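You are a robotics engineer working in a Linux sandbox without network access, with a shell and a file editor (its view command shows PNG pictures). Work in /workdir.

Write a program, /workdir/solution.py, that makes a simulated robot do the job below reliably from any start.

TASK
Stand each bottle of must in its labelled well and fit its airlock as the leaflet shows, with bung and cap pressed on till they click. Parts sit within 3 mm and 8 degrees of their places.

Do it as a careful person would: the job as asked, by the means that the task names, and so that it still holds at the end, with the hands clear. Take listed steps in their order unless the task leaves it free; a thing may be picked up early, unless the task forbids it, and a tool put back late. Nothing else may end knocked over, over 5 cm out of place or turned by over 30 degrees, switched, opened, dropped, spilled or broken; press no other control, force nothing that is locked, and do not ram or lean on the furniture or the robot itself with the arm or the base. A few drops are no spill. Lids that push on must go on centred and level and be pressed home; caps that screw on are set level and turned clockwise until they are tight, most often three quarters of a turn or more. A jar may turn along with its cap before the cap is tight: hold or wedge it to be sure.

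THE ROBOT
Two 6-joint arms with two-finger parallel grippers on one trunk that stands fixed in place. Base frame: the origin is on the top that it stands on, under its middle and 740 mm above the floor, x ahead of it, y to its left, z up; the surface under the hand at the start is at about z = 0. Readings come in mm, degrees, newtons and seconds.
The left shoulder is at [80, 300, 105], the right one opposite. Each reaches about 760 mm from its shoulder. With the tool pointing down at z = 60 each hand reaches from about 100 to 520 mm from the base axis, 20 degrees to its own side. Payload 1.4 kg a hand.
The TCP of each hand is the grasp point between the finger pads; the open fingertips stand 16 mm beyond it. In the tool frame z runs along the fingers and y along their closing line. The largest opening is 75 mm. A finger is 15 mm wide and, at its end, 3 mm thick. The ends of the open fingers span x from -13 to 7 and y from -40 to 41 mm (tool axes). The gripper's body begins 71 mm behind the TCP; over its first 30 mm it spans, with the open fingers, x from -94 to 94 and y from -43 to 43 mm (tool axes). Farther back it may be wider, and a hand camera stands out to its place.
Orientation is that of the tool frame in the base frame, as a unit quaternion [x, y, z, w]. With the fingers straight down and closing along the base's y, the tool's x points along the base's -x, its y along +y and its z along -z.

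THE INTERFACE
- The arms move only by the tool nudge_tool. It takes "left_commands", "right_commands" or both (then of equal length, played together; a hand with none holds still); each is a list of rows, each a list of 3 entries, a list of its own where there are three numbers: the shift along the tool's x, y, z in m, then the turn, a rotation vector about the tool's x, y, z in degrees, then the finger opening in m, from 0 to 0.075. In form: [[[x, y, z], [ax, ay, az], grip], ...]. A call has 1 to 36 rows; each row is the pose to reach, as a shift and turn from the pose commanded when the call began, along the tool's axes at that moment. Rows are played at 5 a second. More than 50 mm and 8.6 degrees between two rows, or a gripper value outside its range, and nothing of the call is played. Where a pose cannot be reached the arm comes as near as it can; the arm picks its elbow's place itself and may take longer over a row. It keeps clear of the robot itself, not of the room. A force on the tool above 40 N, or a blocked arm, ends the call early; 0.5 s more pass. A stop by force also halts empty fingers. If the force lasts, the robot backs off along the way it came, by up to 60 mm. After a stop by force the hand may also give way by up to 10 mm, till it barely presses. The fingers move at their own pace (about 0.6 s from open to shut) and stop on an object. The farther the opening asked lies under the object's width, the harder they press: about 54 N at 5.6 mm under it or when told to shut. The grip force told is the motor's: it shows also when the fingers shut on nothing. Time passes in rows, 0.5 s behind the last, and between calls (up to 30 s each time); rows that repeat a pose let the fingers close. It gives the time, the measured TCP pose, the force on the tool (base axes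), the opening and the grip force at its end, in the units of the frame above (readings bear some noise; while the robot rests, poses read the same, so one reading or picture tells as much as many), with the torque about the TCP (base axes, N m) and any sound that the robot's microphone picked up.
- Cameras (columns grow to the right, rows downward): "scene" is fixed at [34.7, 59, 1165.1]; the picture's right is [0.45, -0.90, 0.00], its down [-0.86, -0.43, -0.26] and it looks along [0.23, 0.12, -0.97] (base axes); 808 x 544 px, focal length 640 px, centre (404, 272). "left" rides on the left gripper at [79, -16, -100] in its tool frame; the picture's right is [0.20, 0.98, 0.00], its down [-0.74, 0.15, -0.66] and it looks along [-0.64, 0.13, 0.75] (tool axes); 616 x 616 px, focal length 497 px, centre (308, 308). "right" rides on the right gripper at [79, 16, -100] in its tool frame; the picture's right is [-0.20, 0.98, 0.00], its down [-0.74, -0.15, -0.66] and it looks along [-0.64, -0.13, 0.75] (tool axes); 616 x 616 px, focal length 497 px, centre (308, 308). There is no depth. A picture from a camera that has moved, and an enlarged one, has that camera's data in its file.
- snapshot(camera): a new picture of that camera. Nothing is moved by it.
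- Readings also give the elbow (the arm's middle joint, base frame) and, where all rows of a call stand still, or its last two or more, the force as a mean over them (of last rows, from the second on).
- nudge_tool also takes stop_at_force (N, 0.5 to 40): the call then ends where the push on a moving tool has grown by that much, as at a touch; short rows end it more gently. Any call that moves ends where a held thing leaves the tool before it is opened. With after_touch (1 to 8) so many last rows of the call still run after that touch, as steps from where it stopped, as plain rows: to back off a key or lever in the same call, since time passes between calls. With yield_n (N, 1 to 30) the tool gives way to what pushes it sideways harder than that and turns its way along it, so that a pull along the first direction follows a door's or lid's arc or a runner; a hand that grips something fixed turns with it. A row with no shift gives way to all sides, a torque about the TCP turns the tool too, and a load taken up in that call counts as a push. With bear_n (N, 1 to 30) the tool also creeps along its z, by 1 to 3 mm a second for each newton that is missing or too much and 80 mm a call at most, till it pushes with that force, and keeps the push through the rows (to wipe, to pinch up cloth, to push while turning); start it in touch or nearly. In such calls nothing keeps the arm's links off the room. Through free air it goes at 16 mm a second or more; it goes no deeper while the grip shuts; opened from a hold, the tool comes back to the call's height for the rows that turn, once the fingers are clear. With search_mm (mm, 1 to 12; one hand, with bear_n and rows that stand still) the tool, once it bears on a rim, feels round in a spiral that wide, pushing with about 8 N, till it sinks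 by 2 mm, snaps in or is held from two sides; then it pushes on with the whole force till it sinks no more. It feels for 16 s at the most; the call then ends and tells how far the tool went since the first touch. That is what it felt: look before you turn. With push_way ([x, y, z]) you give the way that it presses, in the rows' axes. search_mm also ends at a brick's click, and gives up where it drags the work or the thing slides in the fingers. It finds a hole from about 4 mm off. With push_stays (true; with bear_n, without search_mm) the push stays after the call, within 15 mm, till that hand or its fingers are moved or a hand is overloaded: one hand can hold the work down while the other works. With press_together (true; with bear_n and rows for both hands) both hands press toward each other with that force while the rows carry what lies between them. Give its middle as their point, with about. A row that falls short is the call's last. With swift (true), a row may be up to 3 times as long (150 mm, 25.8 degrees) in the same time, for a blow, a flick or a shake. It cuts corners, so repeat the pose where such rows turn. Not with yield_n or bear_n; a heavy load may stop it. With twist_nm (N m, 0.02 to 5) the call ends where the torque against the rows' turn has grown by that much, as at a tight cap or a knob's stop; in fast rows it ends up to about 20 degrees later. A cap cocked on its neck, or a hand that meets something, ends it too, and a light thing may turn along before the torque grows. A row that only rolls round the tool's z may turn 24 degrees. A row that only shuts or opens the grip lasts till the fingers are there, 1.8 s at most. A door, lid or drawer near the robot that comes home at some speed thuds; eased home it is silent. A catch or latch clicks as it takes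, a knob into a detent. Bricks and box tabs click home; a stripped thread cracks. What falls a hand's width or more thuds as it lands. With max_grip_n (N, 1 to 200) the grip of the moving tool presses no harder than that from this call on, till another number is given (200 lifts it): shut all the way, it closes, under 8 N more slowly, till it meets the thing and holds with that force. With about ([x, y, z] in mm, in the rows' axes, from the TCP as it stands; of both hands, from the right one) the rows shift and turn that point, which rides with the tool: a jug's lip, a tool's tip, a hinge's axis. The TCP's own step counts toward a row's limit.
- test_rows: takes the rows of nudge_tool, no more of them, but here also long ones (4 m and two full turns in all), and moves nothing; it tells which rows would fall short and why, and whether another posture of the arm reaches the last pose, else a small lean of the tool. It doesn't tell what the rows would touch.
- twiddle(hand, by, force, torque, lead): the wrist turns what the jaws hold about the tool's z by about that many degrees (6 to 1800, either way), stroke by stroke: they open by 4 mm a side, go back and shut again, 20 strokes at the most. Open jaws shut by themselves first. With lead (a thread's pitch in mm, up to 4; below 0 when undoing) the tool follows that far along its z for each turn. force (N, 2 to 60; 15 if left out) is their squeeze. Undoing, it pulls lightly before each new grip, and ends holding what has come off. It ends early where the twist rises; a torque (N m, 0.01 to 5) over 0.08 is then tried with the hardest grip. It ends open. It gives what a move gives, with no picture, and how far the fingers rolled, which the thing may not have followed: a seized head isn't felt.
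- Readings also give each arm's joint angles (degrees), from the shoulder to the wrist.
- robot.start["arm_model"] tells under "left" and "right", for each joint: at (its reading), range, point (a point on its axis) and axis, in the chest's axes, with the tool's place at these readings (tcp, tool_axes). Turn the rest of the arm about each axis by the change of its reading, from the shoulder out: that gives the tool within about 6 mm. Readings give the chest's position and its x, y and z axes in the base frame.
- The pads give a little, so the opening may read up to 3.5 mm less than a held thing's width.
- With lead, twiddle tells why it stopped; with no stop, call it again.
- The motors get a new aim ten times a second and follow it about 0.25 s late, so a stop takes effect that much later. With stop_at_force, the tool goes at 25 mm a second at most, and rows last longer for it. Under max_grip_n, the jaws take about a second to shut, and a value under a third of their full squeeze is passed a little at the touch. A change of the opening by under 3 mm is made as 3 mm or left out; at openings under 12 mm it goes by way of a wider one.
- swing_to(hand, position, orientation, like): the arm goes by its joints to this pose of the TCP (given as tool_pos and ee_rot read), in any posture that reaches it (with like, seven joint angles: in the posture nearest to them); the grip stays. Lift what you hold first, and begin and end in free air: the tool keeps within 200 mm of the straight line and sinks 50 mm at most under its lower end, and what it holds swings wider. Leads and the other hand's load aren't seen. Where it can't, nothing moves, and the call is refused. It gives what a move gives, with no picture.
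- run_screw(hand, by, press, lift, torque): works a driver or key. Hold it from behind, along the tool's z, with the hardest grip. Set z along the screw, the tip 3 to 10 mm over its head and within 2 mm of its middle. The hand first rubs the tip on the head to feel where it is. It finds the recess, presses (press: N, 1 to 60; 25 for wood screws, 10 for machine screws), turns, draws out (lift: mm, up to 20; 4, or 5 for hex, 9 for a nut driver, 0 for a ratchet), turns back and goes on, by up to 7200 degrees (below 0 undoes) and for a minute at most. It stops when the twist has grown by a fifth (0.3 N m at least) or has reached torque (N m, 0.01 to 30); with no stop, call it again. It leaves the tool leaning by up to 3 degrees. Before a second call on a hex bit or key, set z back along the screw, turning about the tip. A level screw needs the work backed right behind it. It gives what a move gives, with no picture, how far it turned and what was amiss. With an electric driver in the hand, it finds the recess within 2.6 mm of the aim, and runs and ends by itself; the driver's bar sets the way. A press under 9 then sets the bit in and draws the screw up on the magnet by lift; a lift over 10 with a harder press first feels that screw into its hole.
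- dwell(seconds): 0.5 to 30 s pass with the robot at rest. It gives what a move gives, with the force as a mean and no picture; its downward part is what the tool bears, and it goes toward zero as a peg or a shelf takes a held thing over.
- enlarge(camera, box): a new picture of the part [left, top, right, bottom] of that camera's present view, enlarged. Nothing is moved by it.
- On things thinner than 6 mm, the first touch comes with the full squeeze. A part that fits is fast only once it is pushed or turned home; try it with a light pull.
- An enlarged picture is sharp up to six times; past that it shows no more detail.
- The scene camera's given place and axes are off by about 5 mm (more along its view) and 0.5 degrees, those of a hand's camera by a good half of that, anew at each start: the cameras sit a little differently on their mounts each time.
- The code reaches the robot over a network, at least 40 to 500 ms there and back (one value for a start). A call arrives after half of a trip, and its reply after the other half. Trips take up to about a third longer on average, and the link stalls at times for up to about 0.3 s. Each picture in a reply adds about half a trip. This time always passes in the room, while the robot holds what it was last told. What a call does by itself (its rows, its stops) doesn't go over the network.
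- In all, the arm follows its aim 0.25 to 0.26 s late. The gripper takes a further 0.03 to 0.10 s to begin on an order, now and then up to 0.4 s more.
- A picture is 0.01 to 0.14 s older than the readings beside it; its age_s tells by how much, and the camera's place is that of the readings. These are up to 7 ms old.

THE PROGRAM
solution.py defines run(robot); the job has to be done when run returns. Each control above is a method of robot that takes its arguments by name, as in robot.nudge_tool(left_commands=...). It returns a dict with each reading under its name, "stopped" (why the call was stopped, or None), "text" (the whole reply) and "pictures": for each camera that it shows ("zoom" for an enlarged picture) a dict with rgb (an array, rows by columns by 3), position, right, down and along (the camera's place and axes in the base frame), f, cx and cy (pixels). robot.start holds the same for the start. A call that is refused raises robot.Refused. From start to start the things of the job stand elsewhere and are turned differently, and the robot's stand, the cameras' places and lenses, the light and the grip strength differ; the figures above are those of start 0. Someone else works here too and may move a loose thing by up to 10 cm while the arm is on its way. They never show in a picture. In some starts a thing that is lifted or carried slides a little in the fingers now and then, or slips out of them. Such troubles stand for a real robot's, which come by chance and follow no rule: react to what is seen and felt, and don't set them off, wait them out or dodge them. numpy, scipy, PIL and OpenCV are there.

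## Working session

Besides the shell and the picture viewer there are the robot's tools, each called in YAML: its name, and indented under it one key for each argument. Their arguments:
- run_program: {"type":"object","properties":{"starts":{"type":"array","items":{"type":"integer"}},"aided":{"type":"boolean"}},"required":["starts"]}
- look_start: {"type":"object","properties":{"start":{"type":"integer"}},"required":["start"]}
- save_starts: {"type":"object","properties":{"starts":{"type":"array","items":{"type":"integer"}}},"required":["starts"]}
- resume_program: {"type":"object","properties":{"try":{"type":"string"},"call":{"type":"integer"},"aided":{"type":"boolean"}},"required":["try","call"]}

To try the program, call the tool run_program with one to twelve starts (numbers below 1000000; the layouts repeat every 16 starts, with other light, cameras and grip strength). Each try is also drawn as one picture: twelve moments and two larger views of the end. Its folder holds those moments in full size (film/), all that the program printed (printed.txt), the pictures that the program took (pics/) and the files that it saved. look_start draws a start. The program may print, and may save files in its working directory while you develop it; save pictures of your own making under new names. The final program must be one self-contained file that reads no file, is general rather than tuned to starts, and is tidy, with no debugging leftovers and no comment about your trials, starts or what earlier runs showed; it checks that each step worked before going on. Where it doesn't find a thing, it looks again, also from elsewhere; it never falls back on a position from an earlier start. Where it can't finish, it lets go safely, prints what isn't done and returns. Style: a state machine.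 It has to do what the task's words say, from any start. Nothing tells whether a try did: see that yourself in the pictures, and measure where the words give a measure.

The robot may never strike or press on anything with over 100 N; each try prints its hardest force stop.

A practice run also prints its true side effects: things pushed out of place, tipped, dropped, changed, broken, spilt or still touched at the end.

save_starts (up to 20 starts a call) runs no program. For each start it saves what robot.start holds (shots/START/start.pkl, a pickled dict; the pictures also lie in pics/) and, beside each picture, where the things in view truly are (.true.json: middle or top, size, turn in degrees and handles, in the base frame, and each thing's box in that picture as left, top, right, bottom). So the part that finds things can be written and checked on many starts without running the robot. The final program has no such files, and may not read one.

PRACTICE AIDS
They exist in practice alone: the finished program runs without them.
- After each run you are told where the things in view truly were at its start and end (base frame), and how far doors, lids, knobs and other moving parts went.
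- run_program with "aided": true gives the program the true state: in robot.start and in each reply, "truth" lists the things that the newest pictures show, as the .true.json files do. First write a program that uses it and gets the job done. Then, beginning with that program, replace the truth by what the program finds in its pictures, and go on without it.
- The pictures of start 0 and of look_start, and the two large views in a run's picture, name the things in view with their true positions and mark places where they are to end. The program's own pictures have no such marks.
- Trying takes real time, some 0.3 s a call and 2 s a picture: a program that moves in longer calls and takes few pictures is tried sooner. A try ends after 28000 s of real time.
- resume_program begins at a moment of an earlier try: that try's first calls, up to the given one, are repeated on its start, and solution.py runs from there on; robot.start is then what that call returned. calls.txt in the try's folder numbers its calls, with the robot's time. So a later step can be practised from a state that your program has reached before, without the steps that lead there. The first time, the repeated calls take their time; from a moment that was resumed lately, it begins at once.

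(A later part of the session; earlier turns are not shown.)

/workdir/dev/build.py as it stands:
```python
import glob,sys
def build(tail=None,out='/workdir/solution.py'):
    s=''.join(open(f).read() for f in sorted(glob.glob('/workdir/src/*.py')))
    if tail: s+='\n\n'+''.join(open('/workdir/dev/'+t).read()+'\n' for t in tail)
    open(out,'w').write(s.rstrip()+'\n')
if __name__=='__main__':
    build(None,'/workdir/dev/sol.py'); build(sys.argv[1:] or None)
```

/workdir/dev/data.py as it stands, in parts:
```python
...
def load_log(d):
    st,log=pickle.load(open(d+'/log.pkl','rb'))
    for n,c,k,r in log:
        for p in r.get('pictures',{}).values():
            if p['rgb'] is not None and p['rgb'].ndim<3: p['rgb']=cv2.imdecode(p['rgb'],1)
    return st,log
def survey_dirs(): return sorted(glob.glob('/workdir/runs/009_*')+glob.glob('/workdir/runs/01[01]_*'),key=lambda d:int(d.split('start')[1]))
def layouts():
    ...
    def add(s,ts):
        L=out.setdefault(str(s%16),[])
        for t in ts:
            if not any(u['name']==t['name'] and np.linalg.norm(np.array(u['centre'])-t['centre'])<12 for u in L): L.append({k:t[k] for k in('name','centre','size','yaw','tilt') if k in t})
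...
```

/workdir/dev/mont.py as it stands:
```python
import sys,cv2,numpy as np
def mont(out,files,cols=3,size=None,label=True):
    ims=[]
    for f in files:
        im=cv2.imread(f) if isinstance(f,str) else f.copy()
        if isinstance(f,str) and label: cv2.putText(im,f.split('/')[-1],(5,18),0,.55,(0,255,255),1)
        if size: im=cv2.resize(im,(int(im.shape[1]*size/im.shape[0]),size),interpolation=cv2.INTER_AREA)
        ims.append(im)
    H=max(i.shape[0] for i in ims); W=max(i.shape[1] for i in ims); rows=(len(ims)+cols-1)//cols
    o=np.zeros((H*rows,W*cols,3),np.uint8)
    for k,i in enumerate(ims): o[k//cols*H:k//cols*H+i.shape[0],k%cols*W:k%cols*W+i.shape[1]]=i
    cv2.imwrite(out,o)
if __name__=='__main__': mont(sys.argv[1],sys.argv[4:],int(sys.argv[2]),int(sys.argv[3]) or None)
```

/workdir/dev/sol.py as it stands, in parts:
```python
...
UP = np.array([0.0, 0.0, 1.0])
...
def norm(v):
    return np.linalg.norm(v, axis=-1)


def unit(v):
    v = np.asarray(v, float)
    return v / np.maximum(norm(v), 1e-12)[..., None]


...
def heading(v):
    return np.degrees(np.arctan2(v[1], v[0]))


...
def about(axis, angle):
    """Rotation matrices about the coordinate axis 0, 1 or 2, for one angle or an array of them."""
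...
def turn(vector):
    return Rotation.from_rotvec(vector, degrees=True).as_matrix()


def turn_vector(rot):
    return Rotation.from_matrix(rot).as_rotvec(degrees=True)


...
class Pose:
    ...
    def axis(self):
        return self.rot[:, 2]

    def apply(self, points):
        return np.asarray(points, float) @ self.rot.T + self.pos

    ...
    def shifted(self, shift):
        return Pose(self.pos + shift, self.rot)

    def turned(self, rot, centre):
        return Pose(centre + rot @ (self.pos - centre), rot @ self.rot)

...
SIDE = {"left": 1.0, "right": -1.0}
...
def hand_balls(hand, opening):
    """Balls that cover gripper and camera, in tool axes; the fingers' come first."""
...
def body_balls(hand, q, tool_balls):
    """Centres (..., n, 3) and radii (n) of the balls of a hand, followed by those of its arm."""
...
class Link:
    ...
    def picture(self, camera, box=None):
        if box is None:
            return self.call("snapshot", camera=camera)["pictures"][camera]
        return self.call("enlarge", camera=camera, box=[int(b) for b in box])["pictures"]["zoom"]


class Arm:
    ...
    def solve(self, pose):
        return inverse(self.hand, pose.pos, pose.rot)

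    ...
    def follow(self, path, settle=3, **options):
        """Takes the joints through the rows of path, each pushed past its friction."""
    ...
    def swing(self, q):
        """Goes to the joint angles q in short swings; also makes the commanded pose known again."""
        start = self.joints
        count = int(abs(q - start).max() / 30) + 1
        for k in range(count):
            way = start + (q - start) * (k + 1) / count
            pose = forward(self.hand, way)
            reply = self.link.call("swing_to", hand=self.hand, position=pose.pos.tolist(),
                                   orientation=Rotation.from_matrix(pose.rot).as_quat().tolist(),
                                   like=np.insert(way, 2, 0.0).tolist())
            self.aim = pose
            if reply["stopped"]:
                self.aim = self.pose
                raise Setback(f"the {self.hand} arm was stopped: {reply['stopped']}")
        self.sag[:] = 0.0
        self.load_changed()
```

View /workdir/v/a.png

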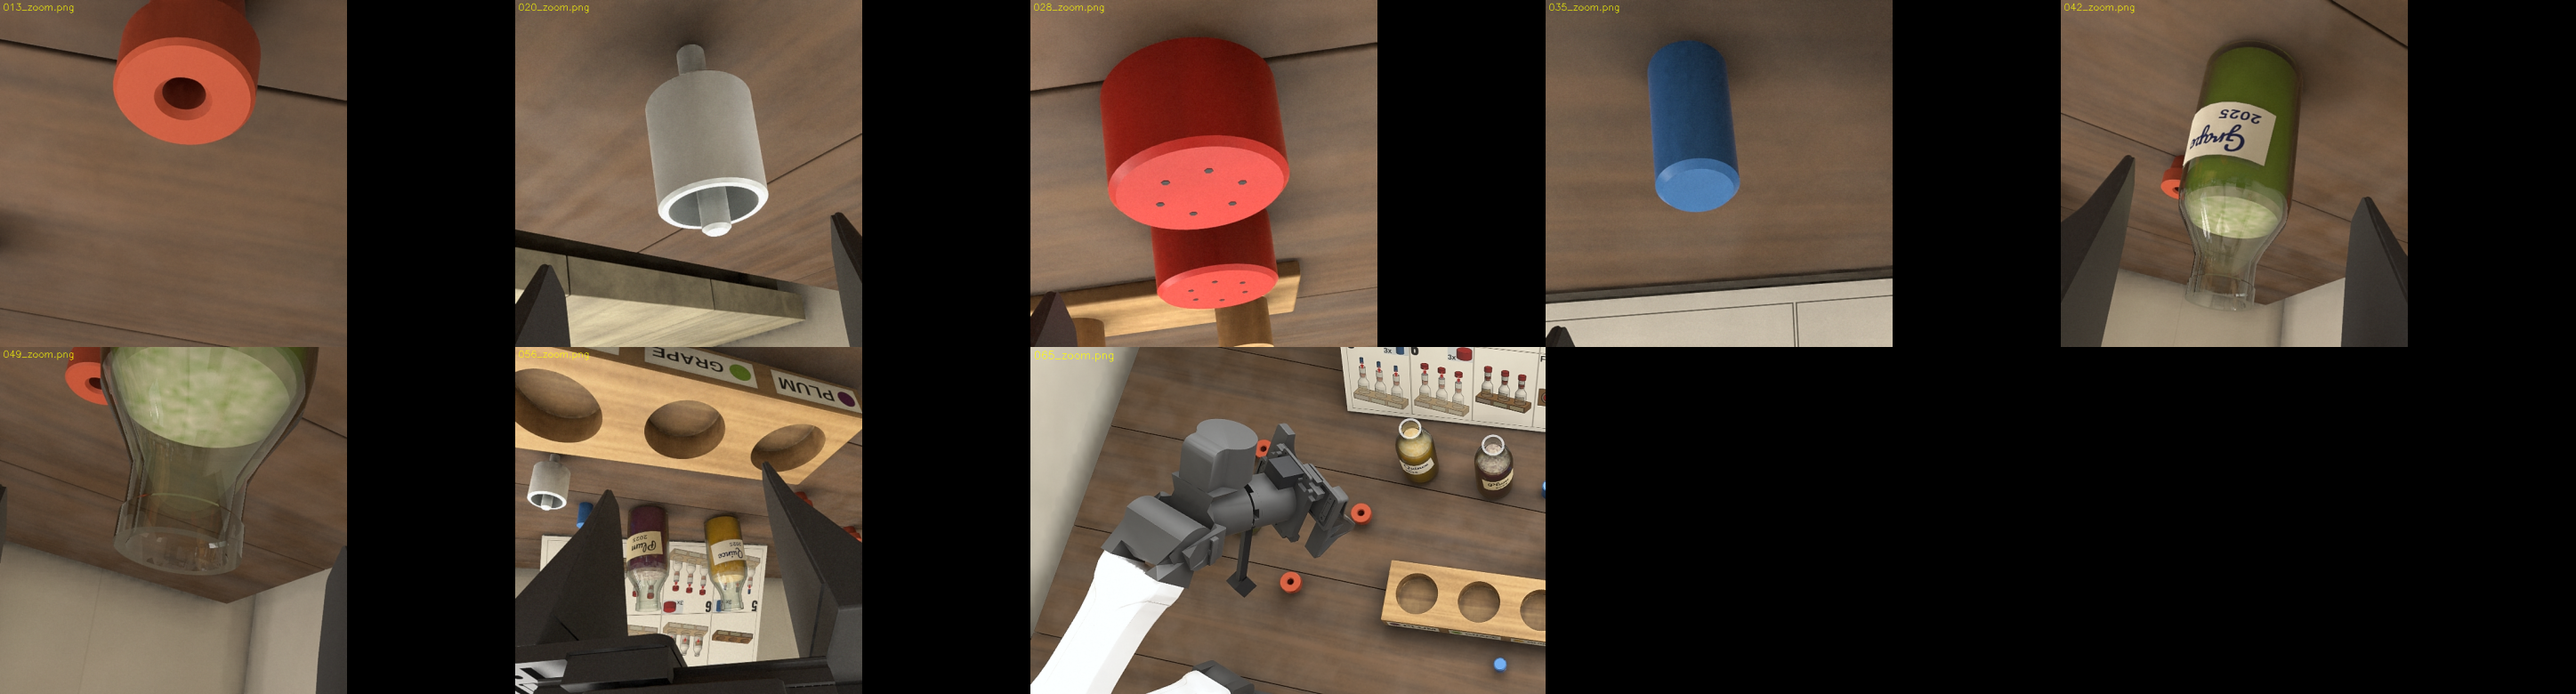

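```bash
cd /workdir; cat > src/40_shapes.py <<'E'
# ---------------------------------------------------------------------------------------------
# What the things look like
# ---------------------------------------------------------------------------------------------

# A colour is a list of boxes in (lightness, redness, yellowness): logarithms of ratios to the
# colour of the table, which cancels the light and the camera's cast.
COLOURS = {
    "red": [((-1.6, 1.0), (0.28, 2.0), (-0.35, 0.45))],
    "scarlet": [((-0.3, 1.0), (0.25, 2.0), (-0.35, -0.01))],
    "orange": [((-0.4, 1.0), (0.28, 0.85), (0.01, 0.35))],
    "blue": [((-1.2, 1.0), (-1.2, -0.38), (-0.9, -0.32))],
    "white": [((0.08, 1.5), (-0.32, -0.085), (-0.3, -0.05))],
    "grey": [((-0.8, 1.5), (-0.32, -0.085), (-0.3, -0.05))],
    "wood": [((0.15, 0.95), (-0.07, 0.08), (0.085, 0.26))],
    "plum": [((-1.5, -0.45), (0.07, 0.6), (-0.5, 0.06))],
    "grape": [((-1.3, 0.1), (-0.5, -0.09), (0.15, 1.3))],
    "quince": [((-1.2, 0.1), (-0.03, 0.22), (0.28, 1.6))],
    "plum foam": [((0.0, 0.8), (-0.17, -0.055), (-0.11, 0.0))],
    "grape foam": [((-0.1, 0.8), (-0.32, -0.145), (0.03, 0.28))],
    "quince foam": [((-0.05, 0.8), (-0.135, -0.03), (0.07, 0.3))],
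    "table": [((-0.5, 0.35), (-0.06, 0.06), (-0.07, 0.075))],
}
SOFTNESS = np.array([0.2, 0.04, 0.04])


def arc(radius, z, first=-165, last=165, count=12):
    """Points on a level circle; the angle 0 lies along x."""
    angles = np.radians(np.linspace(first, last, count))
    return np.stack([radius * np.cos(angles), radius * np.sin(angles), np.full(count, float(z))], -1)


def rim(radius, low, high, margin):
    """Points just outside (or inside) the silhouette of an upright cylinder that is seen from -x."""
    r = radius + margin
    return np.vstack([arc(r, high + margin / 2, -90, 90, 9), arc(r, low - margin / 2, 90, 270, 9),
                      arc(r, (low + high) / 2, -90, 90, 2)])


def lattice(xs, ys, zs):
    return np.array(list(itertools.product(xs, ys, zs)), float)


class Lathe:
    """A turned solid about z. Its profile (radius, z) runs from the axis at the foot to that at the top."""

    def __init__(self, profile):
        self.profile = np.array(profile, float)
        steps = np.diff(self.profile, axis=0)
        self.lengths = norm(steps)
        self.facing = unit(np.stack([steps[:, 1], -steps[:, 0]], -1))
        self.radius, self.top = self.profile.max(0)
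        section = np.zeros((int(self.top * 10) + 5, int(self.radius * 10) + 5), np.uint8)
        cv2.fillPoly(section, [np.round(self.profile * 10 + [0, 2]).astype(np.int32)], 1)
        self.section = cv2.erode(section, np.ones((3, 3), np.uint8)) > 0

    def blocks(self, points, ways):
        """Whether the rays from these points run into the solid."""
        reach = np.arange(0.5, 2.6 * self.radius, max(0.5, self.radius / 30))
        spots = points[:, None] + ways[:, None] * reach[:, None]
        rows = np.clip(np.round(spots[..., 2] * 10 + 2).astype(int), 0, self.section.shape[0] - 1)
        columns = np.minimum(np.round(norm(spots[..., :2]) * 10).astype(int), self.section.shape[1] - 1)
        return self.section[rows, columns].any(1)

    def outline(self, eye, step):
        """Points and tangents of the edges that show from eye: limbs, rims and creases."""
        off, side = max(norm(eye[:2]), 1e-6), heading(eye)
        parts = []
        for k, ((r, z), (out, up)) in enumerate(zip(self.profile, self.facing)):
            if k and r > 0.5:
                angles = np.linspace(-180, 180, max(8, int(6.3 * r / step)), endpoint=False)
                both = self.facing[k - 1:k + 1]
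                seen = both[:, :1] * (off * np.cos(np.radians(angles)) - r) + both[:, 1:] * (eye[2] - z) > 0
                bend = np.linalg.det(both)
                shown = ((seen[0] ^ seen[1]) & (bend > 0)) | (seen.all(0) & (abs(bend) > 0.45))
                normal = unit(both.sum(0))
                local = np.array([[r, 0, z], [0, 1, 0], [normal[0], 0, normal[1]]])
                parts.append(local @ about(2, angles[shown] + side).swapaxes(1, 2))
            if out > 0.05 and self.lengths[k] > 1.5 and abs(r - up * (eye[2] - z) / out) < off:
                angle = np.degrees(np.arccos((r - up * (eye[2] - z) / out) / off))
                count = max(1, int(self.lengths[k] / step))
                local = np.tile([[r, 0, z], [-up, 0, out], [out, 0, up]], (count, 1, 1))
                local[:, 0] += local[:, 1] * self.lengths[k] * (np.arange(count)[:, None] + 0.5) / count
                parts += [local @ about(2, side + sign * angle).T for sign in (1, -1)]
        points, tangents, normals = np.concatenate(parts).swapaxes(0, 1)
        free = ~self.blocks(points + 0.1 * normals, unit(eye - points))
        return points[free], tangents[free]

    def hulls(self):
        """Convex clouds of points that together make up the silhouette."""
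        return [np.vstack([arc(r0, z0, count=16), arc(r1, z1, count=16)])
                for (r0, z0), (r1, z1) in zip(self.profile, self.profile[1:]) if z1 > z0]


class Clear:
    """Turned solids that show through one another."""

    def __init__(self, *solids):
        self.solids = solids
        self.radius, self.top = solids[0].radius, solids[0].top
        self.hulls = solids[0].hulls

    def outline(self, eye, step):
        return [np.vstack(part) for part in zip(*(solid.outline(eye, step) for solid in self.solids))]


class Block:
    """A box on the table, long along x, with round wells in its top."""

    def __init__(self, size, wells=(), well_radius=0.0):
        self.size, self.wells, self.well_radius = np.array(size, float), wells, well_radius
        self.radius, self.top = norm(self.size[:2]) / 2, self.size[2]

    def outline(self, eye, step):
        half, middle = self.size / 2, self.top / 2 * UP
        points, tangents = [], []
        for along, first, second in np.eye(3)[[[0, 1, 2], [1, 2, 0], [2, 0, 1]]]:
            for a, b in itertools.product((first, -first), (second, -second)):
                centre = middle + (a + b) * half
                if max(a @ (eye - centre), b @ (eye - centre)) > 0 and (a + b)[2] >= 0:
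                    spread = np.arange(step - along @ half, along @ half, 2 * step)
                    points.append(centre + spread[:, None] * along)
                    tangents.append(np.tile(along, (len(spread), 1)))
        for x in self.wells:
            circle = arc(1.0, 0.0, -177, 177, int(6.3 * self.well_radius / step))
            points.append(circle * self.well_radius + [x, 0, self.top])
            tangents.append(np.cross(UP, circle))
        return np.vstack(points), np.vstack(tangents)

    def hulls(self):
        x, y = self.size[:2] / 2
        return [lattice((-x, x), (-y, y), (0, self.top))]


BUNG = Lathe([(0, 0), (11.2, 0), (11.6, 16), (16, 16), (16, 27), (15, 28), (6.5, 28), (5, 26.5), (5, 8), (0, 8)])
CUP = Lathe([(0, 0), (4.6, 0), (4.6, 20.5), (17.2, 20.5), (17.2, 54.9), (16.2, 55.9), (14, 55.9), (14, 24),
             (4.6, 24), (4.6, 62.8), (3.4, 64), (0, 64)])
BELL = Lathe([(0, 0), (9.5, 0), (9.5, 31.6), (8, 33.1), (0, 33.1)])
CAP = Lathe([(0, 0), (20.6, 0), (20.6, 22.5), (19.1, 24), (0, 24)])
BOTTLE = Clear(Lathe([(0, 0), (28, 0), (30, 3), (30, 86), (24.9, 99), (15.3, 119), (15.3, 133), (16.4, 133),
                      (16.4, 142), (12, 142), (12, 136), (0, 136)]),
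               Lathe([(0, 4), (27, 4), (27, 86), (24.5, 96.5), (0, 96.5)]))
WELLS = (-90.0, 0.0, 90.0)
HOLDER = Block((288, 96, 38), WELLS, 33.0)
RACK = Block((202, 52, 8))
EASEL = Block((420, 193, 265))
FLAVOURS = ("plum", "grape", "quince")


def easel_face(across, up):
    """Points on the leaflet, which leans back; up runs from 0 at its foot to 1 at its top."""
    return np.array([[x, -96.5 + 150 * u, 265 * u] for x in across for u in up])


def bottle_probes(flavour):
    return [(arc(18, 96.5, -110, 110, 10), f"{flavour} foam", 0.5),
            (np.vstack([arc(25, z, 115, 245, 5) for z in (12, 24, 72, 84)]), flavour, 0.5),
            (rim(30, 0, 90, 5), f"{flavour} foam", -0.5), (rim(30, 0, 90, 5), flavour, -0.5)]


@dataclass(frozen=True, eq=False)
class Kind:
    """Probes are (points, colour, weight). Those of a round thing are given as seen from -x."""
    name: str
    shape: object
    count: int
    probes: list
    yaws: tuple = ()


KINDS = {kind.name: kind for kind in [
    Kind("leaflet", EASEL, 1,
         [(easel_face(range(-195, 196, 39), (0.04, 0.25, 0.5, 0.75, 0.96)), "white", 1.0),
          (np.vstack([easel_face(range(-195, 196, 26), (-0.05, 1.05)),
                      easel_face((-224, 224), np.linspace(0, 1, 10))]), "white", -1.0)], tuple(range(-120, -59, 4))),
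    Kind("holder", HOLDER, 1,
         [(np.vstack([lattice(range(-135, 136, 30), (-41, 41), [38]), lattice((-135, -45, 45, 135), (-20, 0, 20), [38])]),
           "wood", 1.0),
          (np.vstack([lattice(range(-135, 136, 30), (-56, 56), [38]), lattice((-152, 152), range(-40, 41, 20), [38])]),
           "wood", -1.0)], tuple(range(0, 180, 4))),
    Kind("rack", RACK, 1,
         [(lattice(range(-95, 96, 19), (-19, 19), [8]), "wood", 1.0),
          (np.vstack([lattice(range(-95, 96, 19), (-35, 35), [8]), lattice((-110, 110), range(-20, 21, 10), [8])]),
           "wood", -1.0)], tuple(range(0, 180, 6))),
    *[Kind(flavour, BOTTLE, 1, bottle_probes(flavour)) for flavour in FLAVOURS],
    Kind("bung", BUNG, 3, [(arc(11, 28), "orange", 0.6), (rim(16, 16, 28, -3), "red", 0.4),
                           (rim(16, 6, 28, 3), "red", -1.0)]),
    Kind("cup", CUP, 3, [(arc(15.4, 55.9, count=16), "white", 0.6), (rim(17.2, 20.5, 55.9, -3), "grey", 0.4),
                         (rim(17.2, 20.5, 55.9, 3.5), "grey", -1.0)]),
    Kind("bell", BELL, 3, [(rim(9.5, 0, 33, -3), "blue", 1.0), (rim(9.5, 0, 33, 3), "blue", -1.0)]),
    Kind("cap", CAP, 3, [(np.vstack([arc(6, 24, count=4), arc(15, 24)]), "scarlet", 0.6),
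                         (rim(20.6, 0, 24, -3), "red", 0.4), (rim(20.6, 0, 24, 3), "red", -1.0)]),
]}
LYING_CUP = Kind("cup", CUP, 3,
                 [(lattice((-7, 6, 19), (-12, 0, 12), [17.2]), "white", 0.75),
                  (lattice((-29, -25, -21), [0], [17.2]), "grey", 0.25),
                  (np.vstack([lattice((-7, 6, 19), (-24, 24), [17.2]), lattice((-28, 36), (-12, 12), [17.2]),
                              lattice([41], [0], [17.2])]), "grey", -1.0)], tuple(range(0, 360, 10)))
ON_ITS_SIDE = Pose(np.array([-32.0, 0.0, 17.2]), about(1, 90.0))


E
cat > src/50_vision.py <<'E'
# ---------------------------------------------------------------------------------------------
# Finding things in pictures
# ---------------------------------------------------------------------------------------------

def camera_pose(picture):
    u, _, vt = np.linalg.svd(np.array([picture["right"], picture["down"], picture["along"]], float).T)
    return Pose(np.array(picture["position"], float), u @ vt)


class Lens:
    """A pinhole camera: its pose, focal length, centre and picture size."""

    def __init__(self, eye, focal, centre, size):
        self.eye, self.focal, self.centre, self.size = eye, focal, np.array(centre), np.array(size)

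    def project(self, points):
        local = self.eye.local(points)
        return self.centre + self.focal * local[..., :2] / np.maximum(local[..., 2:], 1e-3)

    def scale(self, point):
        """Pixels for each mm at a point."""
        return self.focal / max(self.eye.local(point)[2], 1.0)

    def inside(self, pixels, margin=2):
        return ((pixels >= margin) & (pixels <= self.size - 1 - margin)).all(-1)


class View(Lens):
    """A picture, with a mask of the parts of it that are hidden by something in front."""

    def __init__(self, picture, eye=None):
        super().__init__(eye or camera_pose(picture), picture["f"], (picture["cx"] - 0.5, picture["cy"] - 0.5),
                         picture["rgb"].shape[1::-1])
        self.rgb = cv2.GaussianBlur(picture["rgb"].astype(np.float32), (0, 0), 0.8)
        self.hidden = np.zeros(self.rgb.shape[:2], np.uint8)
        self.tint = None
        self.maps = {}

    def lookup(self, image, pixels):
        spots = np.clip(pixels + 0.5, 0, self.size - 1).astype(int)
        return image[spots[..., 1], spots[..., 0]]

    def shows(self, pixels):
        return self.inside(pixels) & (self.lookup(self.hidden, pixels) == 0)

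    def hide(self, hulls, margin=1.0):
        """Masks the convex hulls of these clouds of points, widened by margin (mm)."""
        for cloud in hulls:
            cloud = cloud[self.eye.local(cloud)[:, 2] > 15]
            if len(cloud) > 2:
                hull = cv2.convexHull(np.clip(self.project(cloud), -9999, 9999).round().astype(np.int32))
                cv2.fillConvexPoly(self.hidden, hull, 1)
                width = int(2 * margin * self.scale(cloud.mean(0)))
                cv2.polylines(self.hidden, [hull], True, 1, min(max(width, 1), 200))

    def table_colour(self):
        pixels = self.project(lattice(range(100, 600, 10), range(-400, 410, 10), [0]))
        pixels = pixels[self.shows(pixels)]
        return np.median(self.lookup(self.rgb, pixels), 0) if len(pixels) > 200 else None

    def tone(self, rgb):
        logs = np.log((rgb + 10) / (self.tint + 10)).astype(np.float32)
        return logs @ np.array([[1 / 3, 1, 0], [1 / 3, -1, 1], [1 / 3, 0, -1]], np.float32)

    def likeness(self, colour):
        """How well each pixel matches a colour, from 0 to 1."""
        if not self.maps:
            self.maps["tone"] = cv2.split(self.tone(self.rgb))
        if colour not in self.maps:
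            depths = [np.min([np.minimum(channel - low, high - channel) / np.float32(soft)
                              for channel, (low, high), soft in zip(self.maps["tone"], box, SOFTNESS)], 0)
                      for box in COLOURS[colour]]
            self.maps[colour] = np.clip(np.max(depths, 0) + 0.5, 0, 1)
        return self.maps[colour]

    def edges(self, pixels, normals, reach):
        """Offset along each normal to the best edge within about reach pixels, and its contrast."""
        steps = np.arange(-int(reach) - 4.0, int(reach) + 5.0)
        sideways = normals[:, ::-1] * [-1, 1]
        profile = 0.0
        for side in (-1.5, 0.0, 1.5):
            spots = ((pixels + side * sideways)[:, None] + normals[:, None] * steps[:, None]).astype(np.float32)
            profile = profile + cv2.remap(self.rgb, spots, None, cv2.INTER_LINEAR, borderMode=cv2.BORDER_REPLICATE) / 3
        slope = norm(profile[:, 2:] - profile[:, :-2]) / 2
        before, here, after = slope[:, :-2], slope[:, 1:-1], slope[:, 2:]
        contrast = here / (profile[:, 2:-2].mean(2) + 40) * ((here >= before) & (here > after))
        contrast *= self.shows(spots[:, 2:-2])
        best = (np.sqrt(np.minimum(contrast, 0.2)) * np.exp(-0.5 * (steps[2:-2] / reach) ** 2)).argmax(1)
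        pick = np.arange(len(best)), best
        bend = np.minimum(before[pick] - 2 * here[pick] + after[pick], -1e-6)
        return steps[2:-2][best] + np.clip(0.5 * (before[pick] - after[pick]) / bend, -0.5, 0.5), contrast[pick]


def agreement(view, probes, origins, yaws):
    """How well the colours fit a thing at each of these places, and what share of it is in sight."""
    turns = about(2, yaws).swapaxes(1, 2)
    score, sight = 0.0, 1.0
    for points, colour, weight in probes:
        pixels = view.project(origins[:, None] + points @ turns)
        shown = view.shows(pixels)
        total = (view.lookup(view.likeness(colour), pixels) * shown).sum(1)
        score = score + weight * (total + (0.0 if weight > 0 else 0.5)) / (shown.sum(1) + 0.5)
        if weight > 0:
            sight = np.minimum(sight, shown.mean(1))
    return score, sight


def scan(view, kind, origins, least=0.3, most=6):
    """The best places among origins for a thing of this kind, as (score, pose)."""
    points, colour, _ = kind.probes[0]
    if kind.yaws:
        origins, yaws = np.repeat(origins, len(kind.yaws), 0), np.tile(kind.yaws, len(origins))
    else:
        yaws = heading((origins - view.eye.pos).T)
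    for count in (3, 9):
        rough, _ = agreement(view, [(points[::max(1, len(points) // count)], colour, 1.0)], origins, yaws)
        origins, yaws = origins[rough > 0.25], yaws[rough > 0.25]
    score, sight = agreement(view, kind.probes, origins, yaws)
    score = score * np.clip(2.5 * sight - 0.8, 0, 1)
    found = []
    while len(found) < most and len(score) and score.max() > least:
        best = score.argmax()
        found.append((score[best], Pose(origins[best], about(2, yaws[best]))))
        score[norm(origins - origins[best]) < 1.6 * kind.shape.radius] = 0.0
    return found


@dataclass
class Fit:
    """A fitted pose; support is the share of its outline in sight that lies on edges."""
    pose: Pose
    support: float
    sight: float


def traced(view, shape, pose, step):
    """The outline of a shape in a view: its points, their pixels and the normals in the picture."""
    points, tangents = shape.outline(pose.local(view.eye.pos), step)
    pixels = view.project(pose.apply(points))
    along = unit(view.project(pose.apply(points + 0.1 * tangents)) - pixels)
    return pose.apply(points), pixels, along[:, ::-1] * [1, -1]


def fit(view, shape, pose, doubt, reaches=(3.0, 2.0, 1.2, 0.8, 0.5, 0.4)):
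    """Pulls a shape's outline onto the edges. doubt: how far it may shift (mm) and turn on each axis."""
    pivot = shape.top / 2
    start, stiffness = pose, np.diag(1 / np.square(doubt))
    scale = view.scale(pose.along(pivot))
    step = max(2.5 / scale, shape.radius / 25)
    support = sight = 0.0
    for reach in reaches:
        points, pixels, normals = traced(view, shape, pose, step)
        shown = view.shows(pixels)
        sight = shown.mean()
        if shown.sum() < 12:
            return Fit(pose, 0.0, sight)
        points, pixels, normals = points[shown], pixels[shown], normals[shown]
        width = max(reach * scale, 2.0)
        offsets, contrast = view.edges(pixels, normals, width)
        centre, depth = pose.along(pivot), view.eye.local(points)[:, 2:]
        pull = np.hstack([view.focal * normals, -((pixels - view.centre) * normals).sum(1, keepdims=True)])
        pull = pull / depth @ view.eye.rot.T
        slopes = np.hstack([pull, np.radians(np.cross(points - centre, pull))])
        moved = np.concatenate([centre - start.along(pivot), turn_vector(pose.rot @ start.rot.T)])
        change, noise = np.zeros(6), width / 4
        for _ in range(4):
            miss = offsets - slopes @ change
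            weights = np.clip(contrast / 0.03, 0, 1) ** 2 / (1 + (miss / noise) ** 2) / (3 * noise) ** 2
            change = np.linalg.solve(slopes.T * weights @ slopes + stiffness,
                                     slopes.T @ (weights * offsets) - stiffness @ moved)
        pose = pose.turned(turn(change[3:]), centre).shifted(change[:3])
        support = np.mean((abs(offsets - slopes @ change) < max(1.0, 0.2 * scale)) & (contrast > 0.015))
    return Fit(pose, support, sight)


E
cat > dev/sv.py <<'E'
import sys; sys.path.insert(0,'/workdir/dev')
from sol import *
import data,time
from mont import mont
np.set_printoptions(precision=2,suppress=True,linewidth=170)
LAY=data.layouts()
NM={'bottle holder':'holder','airlock holder':'rack','leaflet':'leaflet','rubber bung':'bung','airlock cup':'cup','airlock bell':'bell','airlock cap':'cap','plum must bottle':'plum','grape must bottle':'grape','quince must bottle':'quince'}
def mosaic(whole,tiles):
    big=np.zeros((1088,1616,3),np.uint8); f=2*whole['f']
    for t in tiles:
        k=f/t['f']; M=np.array([[k,0,808-.5-k*(t['cx']-.5)],[0,k,544-.5-k*(t['cy']-.5)]])
        cv2.warpAffine(t['rgb'],M,(1616,1088),big,cv2.INTER_LINEAR,cv2.BORDER_TRANSPARENT)
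    return {**whole,'rgb':big,'f':f,'cx':808,'cy':544}
def hide_arms(v,r):
    for h in SIDE:
        q=np.delete(r[h+'_joint angles'],2); C,R=body_balls(h,q,hand_balls(h,75))
        for c,rr in zip(C,R):
            if v.eye.local(c)[2]>60: cv2.circle(v.hidden,tuple(v.project(c).astype(int).tolist()),int((rr+6)*v.scale(c)*1.1),1,-1)
def scenes():
    for d in data.survey_dirs():
        st,log=data.load_log(d); s=int(d.split('start')[1]); rd=log[17][3]
        v=View(mosaic(log[18][3]['pictures']['scene'],[r['pictures']['zoom'] for n,c,k,r in log[19:23]])); hide_arms(v,rd); v.tint=v.table_colour()
        yield s,v
def canvas(v,shade=True):
    im=v.rgb[...,::-1].astype(np.uint8).copy()
    if shade: im[v.hidden>0]//=2
    return im
def dots(im,px,col=(0,255,0),r=1):
    for p in px:
        if np.isfinite(p).all() and abs(p).max()<9000: cv2.circle(im,tuple(np.round(p*8).astype(int).tolist()),int(8*r),col,-1,cv2.LINE_AA,3)
    return im
E
cat > dev/t3.py <<'E'
from sv import *
R={}
for s,v in scenes():
    t0=time.time(); L=LAY[str(s%16)]; T={}
    for nm,kind in list(KINDS.items())+[('lying',LYING_CUP)]:
        t1=time.time()
        st={'leaflet':12,'holder':7,'rack':7}.get(nm,3)
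        G=lattice(range(540,800,st) if nm=='leaflet' else range(30,720,st),range(-780,880,st),[0]); G=G[v.inside(v.project(G))]
        if kind.yaws and nm!='leaflet':
            like=cv2.blur(v.likeness(kind.probes[0][1]),(9,9)) if nm=='lying' else cv2.blur(v.likeness('wood'),(61,61))
            G=G[v.lookup(like*(v.hidden==0),v.project(G+[0,0,17]))>.2]
        tr=[np.array(t['centre']) for t in L if NM[t['name']]==kind.name and (nm=='lying')==(t['tilt']==90)]
        F=scan(v,kind,G,.15); got=set()
        for sc,p in F:
            d=[norm((c-p.pos)[:2]) for c in tr]; ok=len(d) and min(d)<(40 if kind.yaws else 24)
            if nm=='lying': p=p@ON_ITS_SIDE
            f=fit(v,kind.shape,p,[8,8,.5,.3,.3,8]) if nm!='leaflet' else Fit(p,0,0)
            if ok: got.add(int(np.argmin(d)))
            R.setdefault((nm,bool(ok)),[]).append((round(float(sc),2),round(float(f.support),2),s,p.pos[:2].astype(int).tolist()))
        for i,c in enumerate(tr):
            if i not in got and v.shows(v.project(c)): R.setdefault((nm,'miss'),[]).append((s,c[:2].tolist()))
        if nm=='leaflet' and F:
            sc,p=F[0]; v.hide([p.apply(easel_face((-210,210),(0,1)))],8)
        T[nm]=time.time()-t1
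    if s==16: print(T)
for k in sorted(R,key=str):
    a=sorted(R[k],reverse=not k[1] is True); print(k,len(a),a[:7])
E
python3 dev/build.py; python3 dev/t3.py
```

```text
{'leaflet': 0.3360123634338379, 'holder': 0.07303309440612793, 'rack': 0.08541154861450195, 'plum': 0.34200048446655273, 'grape': 0.1593329906463623, 'quince': 0.1526944637298584, 'bung': 0.14909863471984863, 'cup': 0.23393940925598145, 'bell': 0.1601722240447998, 'cap': 0.16056108474731445, 'lying': 0.6103568077087402}
('bell', 'miss') 1 [(30, [352.0, -523.0])]
('bell', False) 8 [(0.32, 0.54, 16, [507, -156]), (0.32, 0.49, 25, [378, -492]), (0.32, 0.49, 16, [378, -189]), (0.27, 0.44, 17, [513, -279]), (0.27, 0.42, 31, [375, 282]), (0.27, 0.29, 21, [531, -423]), (0.23, 0.4, 22, [480, -246])]
('bell', True) 67 [(0.16, 0.28, 26, [348, -33]), (0.17, 0.26, 21, [564, -435]), (0.18, 0.84, 27, [405, -174]), (0.22, 0.35, 18, [351, -102]), (0.22, 0.37, 17, [417, 114]), (0.24, 0.44, 18, [381, -81]), (0.24, 0.46, 23, [501, -114])]
('bung', True) 44 [(0.51, 0.67, 25, [381, 300]), (0.58, 0.86, 31, [276, 774]), (0.93, 0.82, 31, [210, 741]), (0.94, 0.59, 22, [93, 567]), (0.94, 0.62, 26, [117, 492]), (0.94, 0.62, 28, [258, 270]), (0.94, 0.63, 29, [174, 213])]
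('cap', False) 1 [(0.29, 0.23, 24, [369, -531])]
('cap', True) 37 [(0.76, 0.84, 17, [399, -102]), (0.93, 0.64, 18, [213, -348]), (0.94, 0.64, 21, [291, -525]), (0.95, 0.51, 22, [117, 9]), (0.95, 0.54, 24, [249, -246]), (0.95, 0.59, 27, [285, -465]), (0.95, 0.6, 28, [357, -252])]
('cup', False) 55 [(0.8, 0.37, 16, [525, -207]), (0.77, 0.6, 28, [525, -3]), (0.75, 0.49, 17, [531, 54]), (0.66, 0.49, 27, [495, -60]), (0.66, 0.29, 31, [417, 162]), (0.65, 0.46, 23, [552, 342]), (0.63, 0.56, 24, [483, 39])]
('cup', True) 41 [(0.55, 0.24, 24, [504, -255]), (0.56, 0.43, 21, [153, -264]), (0.62, 0.85, 17, [105, -57]), (0.64, 0.44, 29, [510, 57]), (0.87, 0.84, 16, [165, -75]), (0.88, 0.76, 16, [315, -240]), (0.88, 0.86, 19, [393, -231])]
('grape', 'miss') 1 [(26, [177.0, 417.0])]
('grape', True) 14 [(0.37, 0.34, 25, [180, 324]), (0.56, 0.37, 30, [135, 93]), (0.57, 0.47, 24, [453, 27]), (0.63, 0.48, 19, [108, 60]), (0.64, 0.52, 23, [150, 633]), (0.66, 0.61, 16, [486, 435]), (0.7, 0.51, 28, [348, 378])]
('holder', False) 16 [(0.46, 0.31, 17, [401, -234]), (0.45, 0.42, 25, [275, -17]), (0.45, 0.31, 27, [429, -276]), (0.42, 0.26, 24, [408, -374]), (0.4, 0.35, 16, [408, -199]), (0.39, 0.32, 28, [401, -269]), (0.38, 0.25, 23, [415, -157])]
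('holder', True) 15 [(0.8, 0.65, 26, [310, 200]), (0.85, 0.44, 22, [352, 193]), (0.9, 0.35, 29, [289, 53]), (0.93, 0.69, 30, [310, -199]), (0.94, 0.47, 16, [296, 249]), (0.95, 0.7, 17, [289, 88]), (0.96, 0.55, 23, [387, 193])]
('leaflet', False) 21 [(0.67, 0.0, 30, [624, -204]), (0.61, 0.0, 25, [684, 12]), (0.56, 0.0, 16, [672, 228]), (0.5, 0.0, 17, [684, -48]), (0.46, 0.0, 18, [684, 84]), (0.39, 0.0, 29, [792, -684]), (0.3, 0.0, 20, [564, 588])]
('leaflet', True) 11 [(0.45, 0.0, 31, [696, 396]), (0.65, 0.0, 29, [660, -12]), (0.69, 0.0, 27, [696, -96]), (0.75, 0.0, 19, [672, -120]), (0.82, 0.0, 20, [720, -12]), (0.87, 0.0, 22, [648, 264]), (0.87, 0.0, 23, [720, 180])]
('lying', False) 93 [(0.88, 0.85, 24, [486, -291]), (0.88, 0.72, 17, [482, -83]), (0.88, 0.53, 30, [493, -708]), (0.87, 0.37, 31, [209, -134]), (0.86, 0.52, 16, [178, -129]), (0.86, 0.48, 30, [608, -531]), (0.83, 0.55, 16, [340, -288])]
('lying', True) 3 [(0.79, 0.4, 16, [513, -209]), (0.88, 0.79, 23, [388, -41]), (0.88, 0.83, 31, [422, 131])]
('plum', 'miss') 1 [(23, [230.0, 425.0])]
('plum', False) 77 [(0.41, 0.19, 28, [273, -678]), (0.38, 0.28, 26, [246, -477]), (0.38, 0.23, 23, [264, -480]), (0.38, 0.18, 24, [306, -699]), (0.37, 0.18, 28, [528, -684]), (0.37, 0.18, 24, [525, -705]), (0.36, 0.23, 28, [333, -675])]
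('plum', True) 12 [(0.42, 0.56, 28, [492, -3]), (0.43, 0.61, 30, [150, -213]), (0.59, 0.55, 24, [384, 222]), (0.59, 0.55, 25, [435, 429]), (0.61, 0.62, 21, [210, 303]), (0.63, 0.48, 27, [501, 153]), (0.68, 0.58, 18, [408, 87])]
('quince', False) 14 [(0.32, 0.22, 29, [231, 105]), (0.31, 0.27, 22, [360, 144]), (0.3, 0.28, 29, [294, 12]), (0.27, 0.27, 22, [300, 132]), (0.26, 0.21, 22, [363, 78]), (0.26, 0.19, 29, [231, -60]), (0.24, 0.28, 22, [297, 72])]
('quince', True) 15 [(0.59, 0.56, 23, [519, 333]), (0.61, 0.59, 16, [306, 495]), (0.65, 0.43, 30, [432, -6]), (0.65, 0.64, 28, [495, 120]), (0.68, 0.59, 27, [465, -81]), (0.68, 0.62, 21, [201, 123]), (0.69, 0.6, 25, [459, 60])]
('rack', False) 33 [(0.96, 0.97, 26, [443, -115]), (0.96, 0.87, 24, [436, -332]), (0.78, 0.86, 22, [359, -87]), (0.65, 0.53, 23, [345, 179]), (0.56, 0.58, 17, [275, 95]), (0.54, 0.61, 26, [303, 158]), (0.54, 0.44, 28, [268, -66])]
('rack', True) 12 [(0.69, 0.77, 21, [443, -283]), (0.7, 0.65, 31, [415, 4]), (0.78, 0.85, 30, [436, -521]), (0.9, 0.87, 19, [436, -521]), (0.91, 0.93, 16, [443, -234]), (0.92, 0.83, 20, [443, -374]), (0.94, 0.9, 25, [443, -332])]
```

```bash
cd /workdir; python3 - <<'E'
s=open('src/40_shapes.py').read()
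s=s.replace('''    yaws: tuple = ()

''','''    yaws: tuple = ()
    rest: Pose = field(default_factory=lambda: Pose(np.zeros(3)))

''')
s=s.replace('''                         (rim(17.2, 20.5, 55.9, 3.5), "grey", -1.0)]),''','''                         (arc(10, 55.9), "white", -0.3), (rim(17.2, 20.5, 55.9, 3.5), "grey", -1.0)]),''')
s=s.replace('''[(lattice((-7, 6, 19), (-12, 0, 12), [17.2]), "white", 0.75),''','''[(lattice((-7, 0, 7, 14, 20), (-8, 0, 8), [28]), "white", 0.75),''')
s=s.replace('''"grey", -1.0)], tuple(range(0, 360, 10)))
ON_ITS_SIDE = Pose(np.array([-32.0, 0.0, 17.2]), about(1, 90.0))''','''"grey", -1.0)],
                 tuple(range(0, 360, 10)), Pose(np.array([-32.0, 0.0, 17.2]), about(1, 90.0)))''')
open('src/40_shapes.py','w').write(s)
s=open('src/50_vision.py').read()
s=s.replace('''    if kind.yaws:
        origins, yaws''','''    if kind.yaws:
        middle = view.project(origins + points.mean(0)[2] * UP)
        width = int(0.4 * kind.shape.radius * view.scale(origins.mean(0))) + 1 if len(origins) else 1
        nearby = cv2.blur(view.likeness(colour) * (view.hidden == 0), (width, width))
        origins = origins[view.inside(middle) & (view.lookup(nearby, middle) > 0.15)]
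        origins, yaws''')
s+='''@dataclass(eq=False)
class Thing:
    name: str
    pose: Pose
    quality: float = 1.0

    @property
    def shape(self):
        return KINDS[self.name].shape

    @property
    def middle(self):
        return self.pose.along(self.shape.top / 2)

    @property
    def lying(self):
        return self.pose.axis[2] < 0.7

    def hulls(self):
        return [self.pose.apply(cloud) for cloud in self.shape.hulls()]


def judged(view, kind, place):
    """The thing at a place that a scan found, rated by its colours, its edges and the table round it."""
    pose = place @ kind.rest
    score, sight = agreement(view, kind.probes, place.pos[None], np.array([heading(place.rot[:, 0])]))
    quality = score[0] * np.clip(2.5 * sight[0] - 0.8, 0, 1)
    if kind.shape is not EASEL and quality > 0.2:
        result = fit(view, kind.shape, pose, view.doubt)
        ground = view.project(pose.along(kind.shape.top / 2) * [1, 1, 0] + arc(kind.shape.radius + 22, 0, count=24))
        table = view.lookup(view.likeness("table"), ground)[view.shows(ground)]
        quality *= min(0.2 + result.support, 1.0) * min(0.3 + 2.5 * table.sum() / (len(table) + 1), 1.0)
        pose = result.pose
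    return Thing(kind.name, pose, quality)


def detect(view, kinds, origins, least=0.3):
    """The things of these kinds in a view, best first. Each hides its pixels from those that follow."""
    options = [(judged(view, kind, place), kind, place) for kind in kinds for _, place in scan(view, kind, origins)]
    hidden, things = view.hidden.copy(), []
    for thing, kind, place in sorted(options, key=lambda option: -option[0].quality):
        if things and thing.quality > least / 2:
            thing = judged(view, kind, place)
        if thing.quality > least:
            things.append(thing)
            view.hide(thing.hulls(), 1.5)
    view.hidden = hidden
    return things


'''
s=s.replace("        self.tint = None\n","        self.tint = None\n        self.doubt = np.array([8, 8, 0.5, 0.3, 0.3, 8])\n")
open('src/50_vision.py','w').write(s)
E
cat > dev/t3.py <<'E'
from sv import *
R={}
def everything(v):
    out=detect(v,[KINDS['leaflet']],lattice(range(540,800,12),range(-500,620,12),[0]))[:1]
    G=lattice(range(30,720,3),range(-780,880,3),[0]); G=G[v.inside(v.project(G))]
    if out:
        h=v.hidden.copy(); v.hidden[:]=0; v.hide([out[0].pose.apply(easel_face((-210,210),(0,1)))],4); G=G[v.shows(v.project(G))]; v.hidden=h
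    out+=detect(v,[KINDS['holder'],KINDS['rack']],G[(G[:,:2]%6==0).all(1)],.15)
    out+=detect(v,[KINDS[n] for n in FLAVOURS+('bung','cup','bell','cap')]+[LYING_CUP],G,.15)
    return out
for s,v in scenes():
    t0=time.time(); L=LAY[str(s%16)]; got=set()
    for t in everything(v):
        d=[norm((np.array(u['centre'])-t.middle)[:2]) if NM[u['name']]==t.name and (u['tilt']==90)==t.lying else 999 for u in L]; ok=min(d)<(40 if KINDS[t.name].yaws else 24)
        if ok: got.add(int(np.argmin(d)))
        if min(d)==999 and t.name in('leaflet','rack'): ok='?'
        R.setdefault((t.name+'L'*int(t.lying),ok if ok=='?' else bool(ok)),[]).append((round(float(t.quality),2),s,t.middle[:2].astype(int).tolist()))
    for i,u in enumerate(L):
        if i not in got and v.shows(v.project(u['centre'])): R.setdefault((NM[u['name']],'miss'),[]).append((s,u['centre'][:2]))
    if s==16: print(time.time()-t0)
for k in sorted(R,key=str):
    a=sorted(R[k],reverse=not k[1] is True); print(k,len(a),a[:7])
E
python3 dev/build.py; python3 dev/t3.py
```

```text
2.215855836868286
('bell', 'miss') 2 [(30, [352.0, -523.0]), (29, [433.0, -438.0])]
('bell', True) 41 [(0.6, 22, [191, -44]), (0.68, 29, [179, -24]), (0.71, 23, [579, 190]), (0.71, 24, [278, -117]), (0.71, 26, [163, 21]), (0.72, 21, [321, -222]), (0.72, 27, [381, -448])]
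('bung', True) 44 [(0.45, 25, [380, 297]), (0.58, 31, [272, 779]), (0.75, 22, [93, 567]), (0.77, 26, [118, 492]), (0.78, 28, [258, 269]), (0.78, 29, [175, 213]), (0.79, 23, [213, 541])]
('cap', True) 37 [(0.67, 22, [118, 9]), (0.7, 24, [250, -246]), (0.75, 27, [284, -465]), (0.76, 17, [399, -105]), (0.76, 28, [358, -251]), (0.77, 22, [453, -163]), (0.79, 18, [213, -348])]
('cup', 'miss') 2 [(24, [503.0, -267.0]), (17, [115.0, -55.0])]
('cup', False) 2 [(0.5, 28, [524, -1]), (0.47, 24, [482, 39])]
('cup', True) 38 [(0.42, 18, [506, -95]), (0.61, 18, [124, -183]), (0.65, 27, [156, -68]), (0.67, 29, [522, 58]), (0.69, 26, [165, -48]), (0.71, 16, [316, -244]), (0.74, 16, [165, -77])]
('cupL', False) 47 [(0.9, 24, [508, -269]), (0.49, 30, [527, -33]), (0.47, 17, [109, -47]), (0.44, 26, [609, 297]), (0.41, 29, [104, -298]), (0.4, 17, [232, -19]), (0.39, 26, [32, -35])]
('cupL', True) 3 [(0.75, 16, [531, -224]), (0.88, 23, [359, -34]), (0.9, 31, [436, 157])]
('grape', 'miss') 2 [(26, [177.0, 417.0]), (24, [443.0, 29.0])]
('grape', True) 13 [(0.2, 25, [179, 323]), (0.32, 30, [135, 92]), (0.42, 19, [109, 60]), (0.46, 23, [149, 633]), (0.48, 27, [588, 344]), (0.5, 28, [347, 377]), (0.52, 22, [317, 645])]
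('holder', True) 15 [(0.53, 21, [251, -40]), (0.55, 16, [292, 247]), (0.57, 22, [348, 185]), (0.58, 28, [282, -23]), (0.6, 29, [286, 55]), (0.65, 31, [210, 227]), (0.7, 26, [307, 203])]
('leaflet', '?') 5 [(0.64, 30, [624, -224]), (0.61, 25, [684, 16]), (0.56, 16, [660, 232]), (0.55, 17, [672, -44]), (0.47, 18, [684, 88])]
('leaflet', True) 11 [(0.45, 31, [696, 400]), (0.62, 29, [660, -8]), (0.71, 27, [696, -104]), (0.73, 19, [672, -140]), (0.83, 20, [708, 4]), (0.85, 23, [720, 184]), (0.86, 22, [648, 268])]
('plum', 'miss') 2 [(28, [503.0, -3.0]), (23, [230.0, 425.0])]
('plum', False) 8 [(0.18, 26, [243, -475]), (0.18, 20, [527, 147]), (0.18, 17, [684, -252]), (0.17, 31, [530, 393]), (0.17, 28, [333, -673]), (0.16, 28, [272, -678]), (0.16, 23, [266, -478])]
('plum', True) 11 [(0.35, 30, [150, -210]), (0.36, 20, [231, 211]), (0.43, 27, [499, 155]), (0.44, 24, [384, 222]), (0.44, 25, [435, 430]), (0.49, 26, [564, 482]), (0.5, 21, [208, 302])]
('quince', True) 15 [(0.41, 30, [433, -5]), (0.43, 24, [316, 55]), (0.45, 23, [519, 334]), (0.45, 26, [295, 555]), (0.49, 16, [307, 494]), (0.52, 17, [486, -2]), (0.54, 27, [463, -80])]
('rack', '?') 3 [(0.96, 26, [444, -118]), (0.96, 24, [439, -331]), (0.46, 22, [355, -88])]
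('rack', False) 1 [(0.37, 25, [315, -11])]
('rack', True) 12 [(0.6, 31, [414, 6]), (0.62, 30, [437, -548]), (0.94, 16, [443, -231]), (0.95, 19, [437, -526]), (0.95, 29, [427, -265]), (0.96, 17, [433, -270]), (0.96, 20, [438, -368])]
```

```bash
cd /workdir; cat > dev/t4.py <<'E'
from sv import *
W={30:[(352,-523,15),(527,-33,17),(135,92,70),(150,-210,70)],29:[(433,-438,15),(104,-298,17)],17:[(115,-55,30),(232,-19,17)],28:[(503,-3,70)],24:[(443,29,70),(508,-269,17)],26:[(609,297,17),(177,417,70),(32,-35,17)],25:[(179,323,70),(315,-11,8)],23:[(230,425,70)],20:[(231,211,70)]}
ims=[]
for s,v in scenes():
    for p in W.get(s,[]):
        c=v.project(p); im=cv2.getRectSubPix(canvas(v),(130,130),tuple(c)); im=cv2.resize(im,(260,260)); cv2.putText(im,f'{s} {p}',(3,14),0,.45,(0,255,255)); ims.append(im)
mont('v/a.png',ims,6)
E
python3 dev/t4.py
```

```text
(no output)
```

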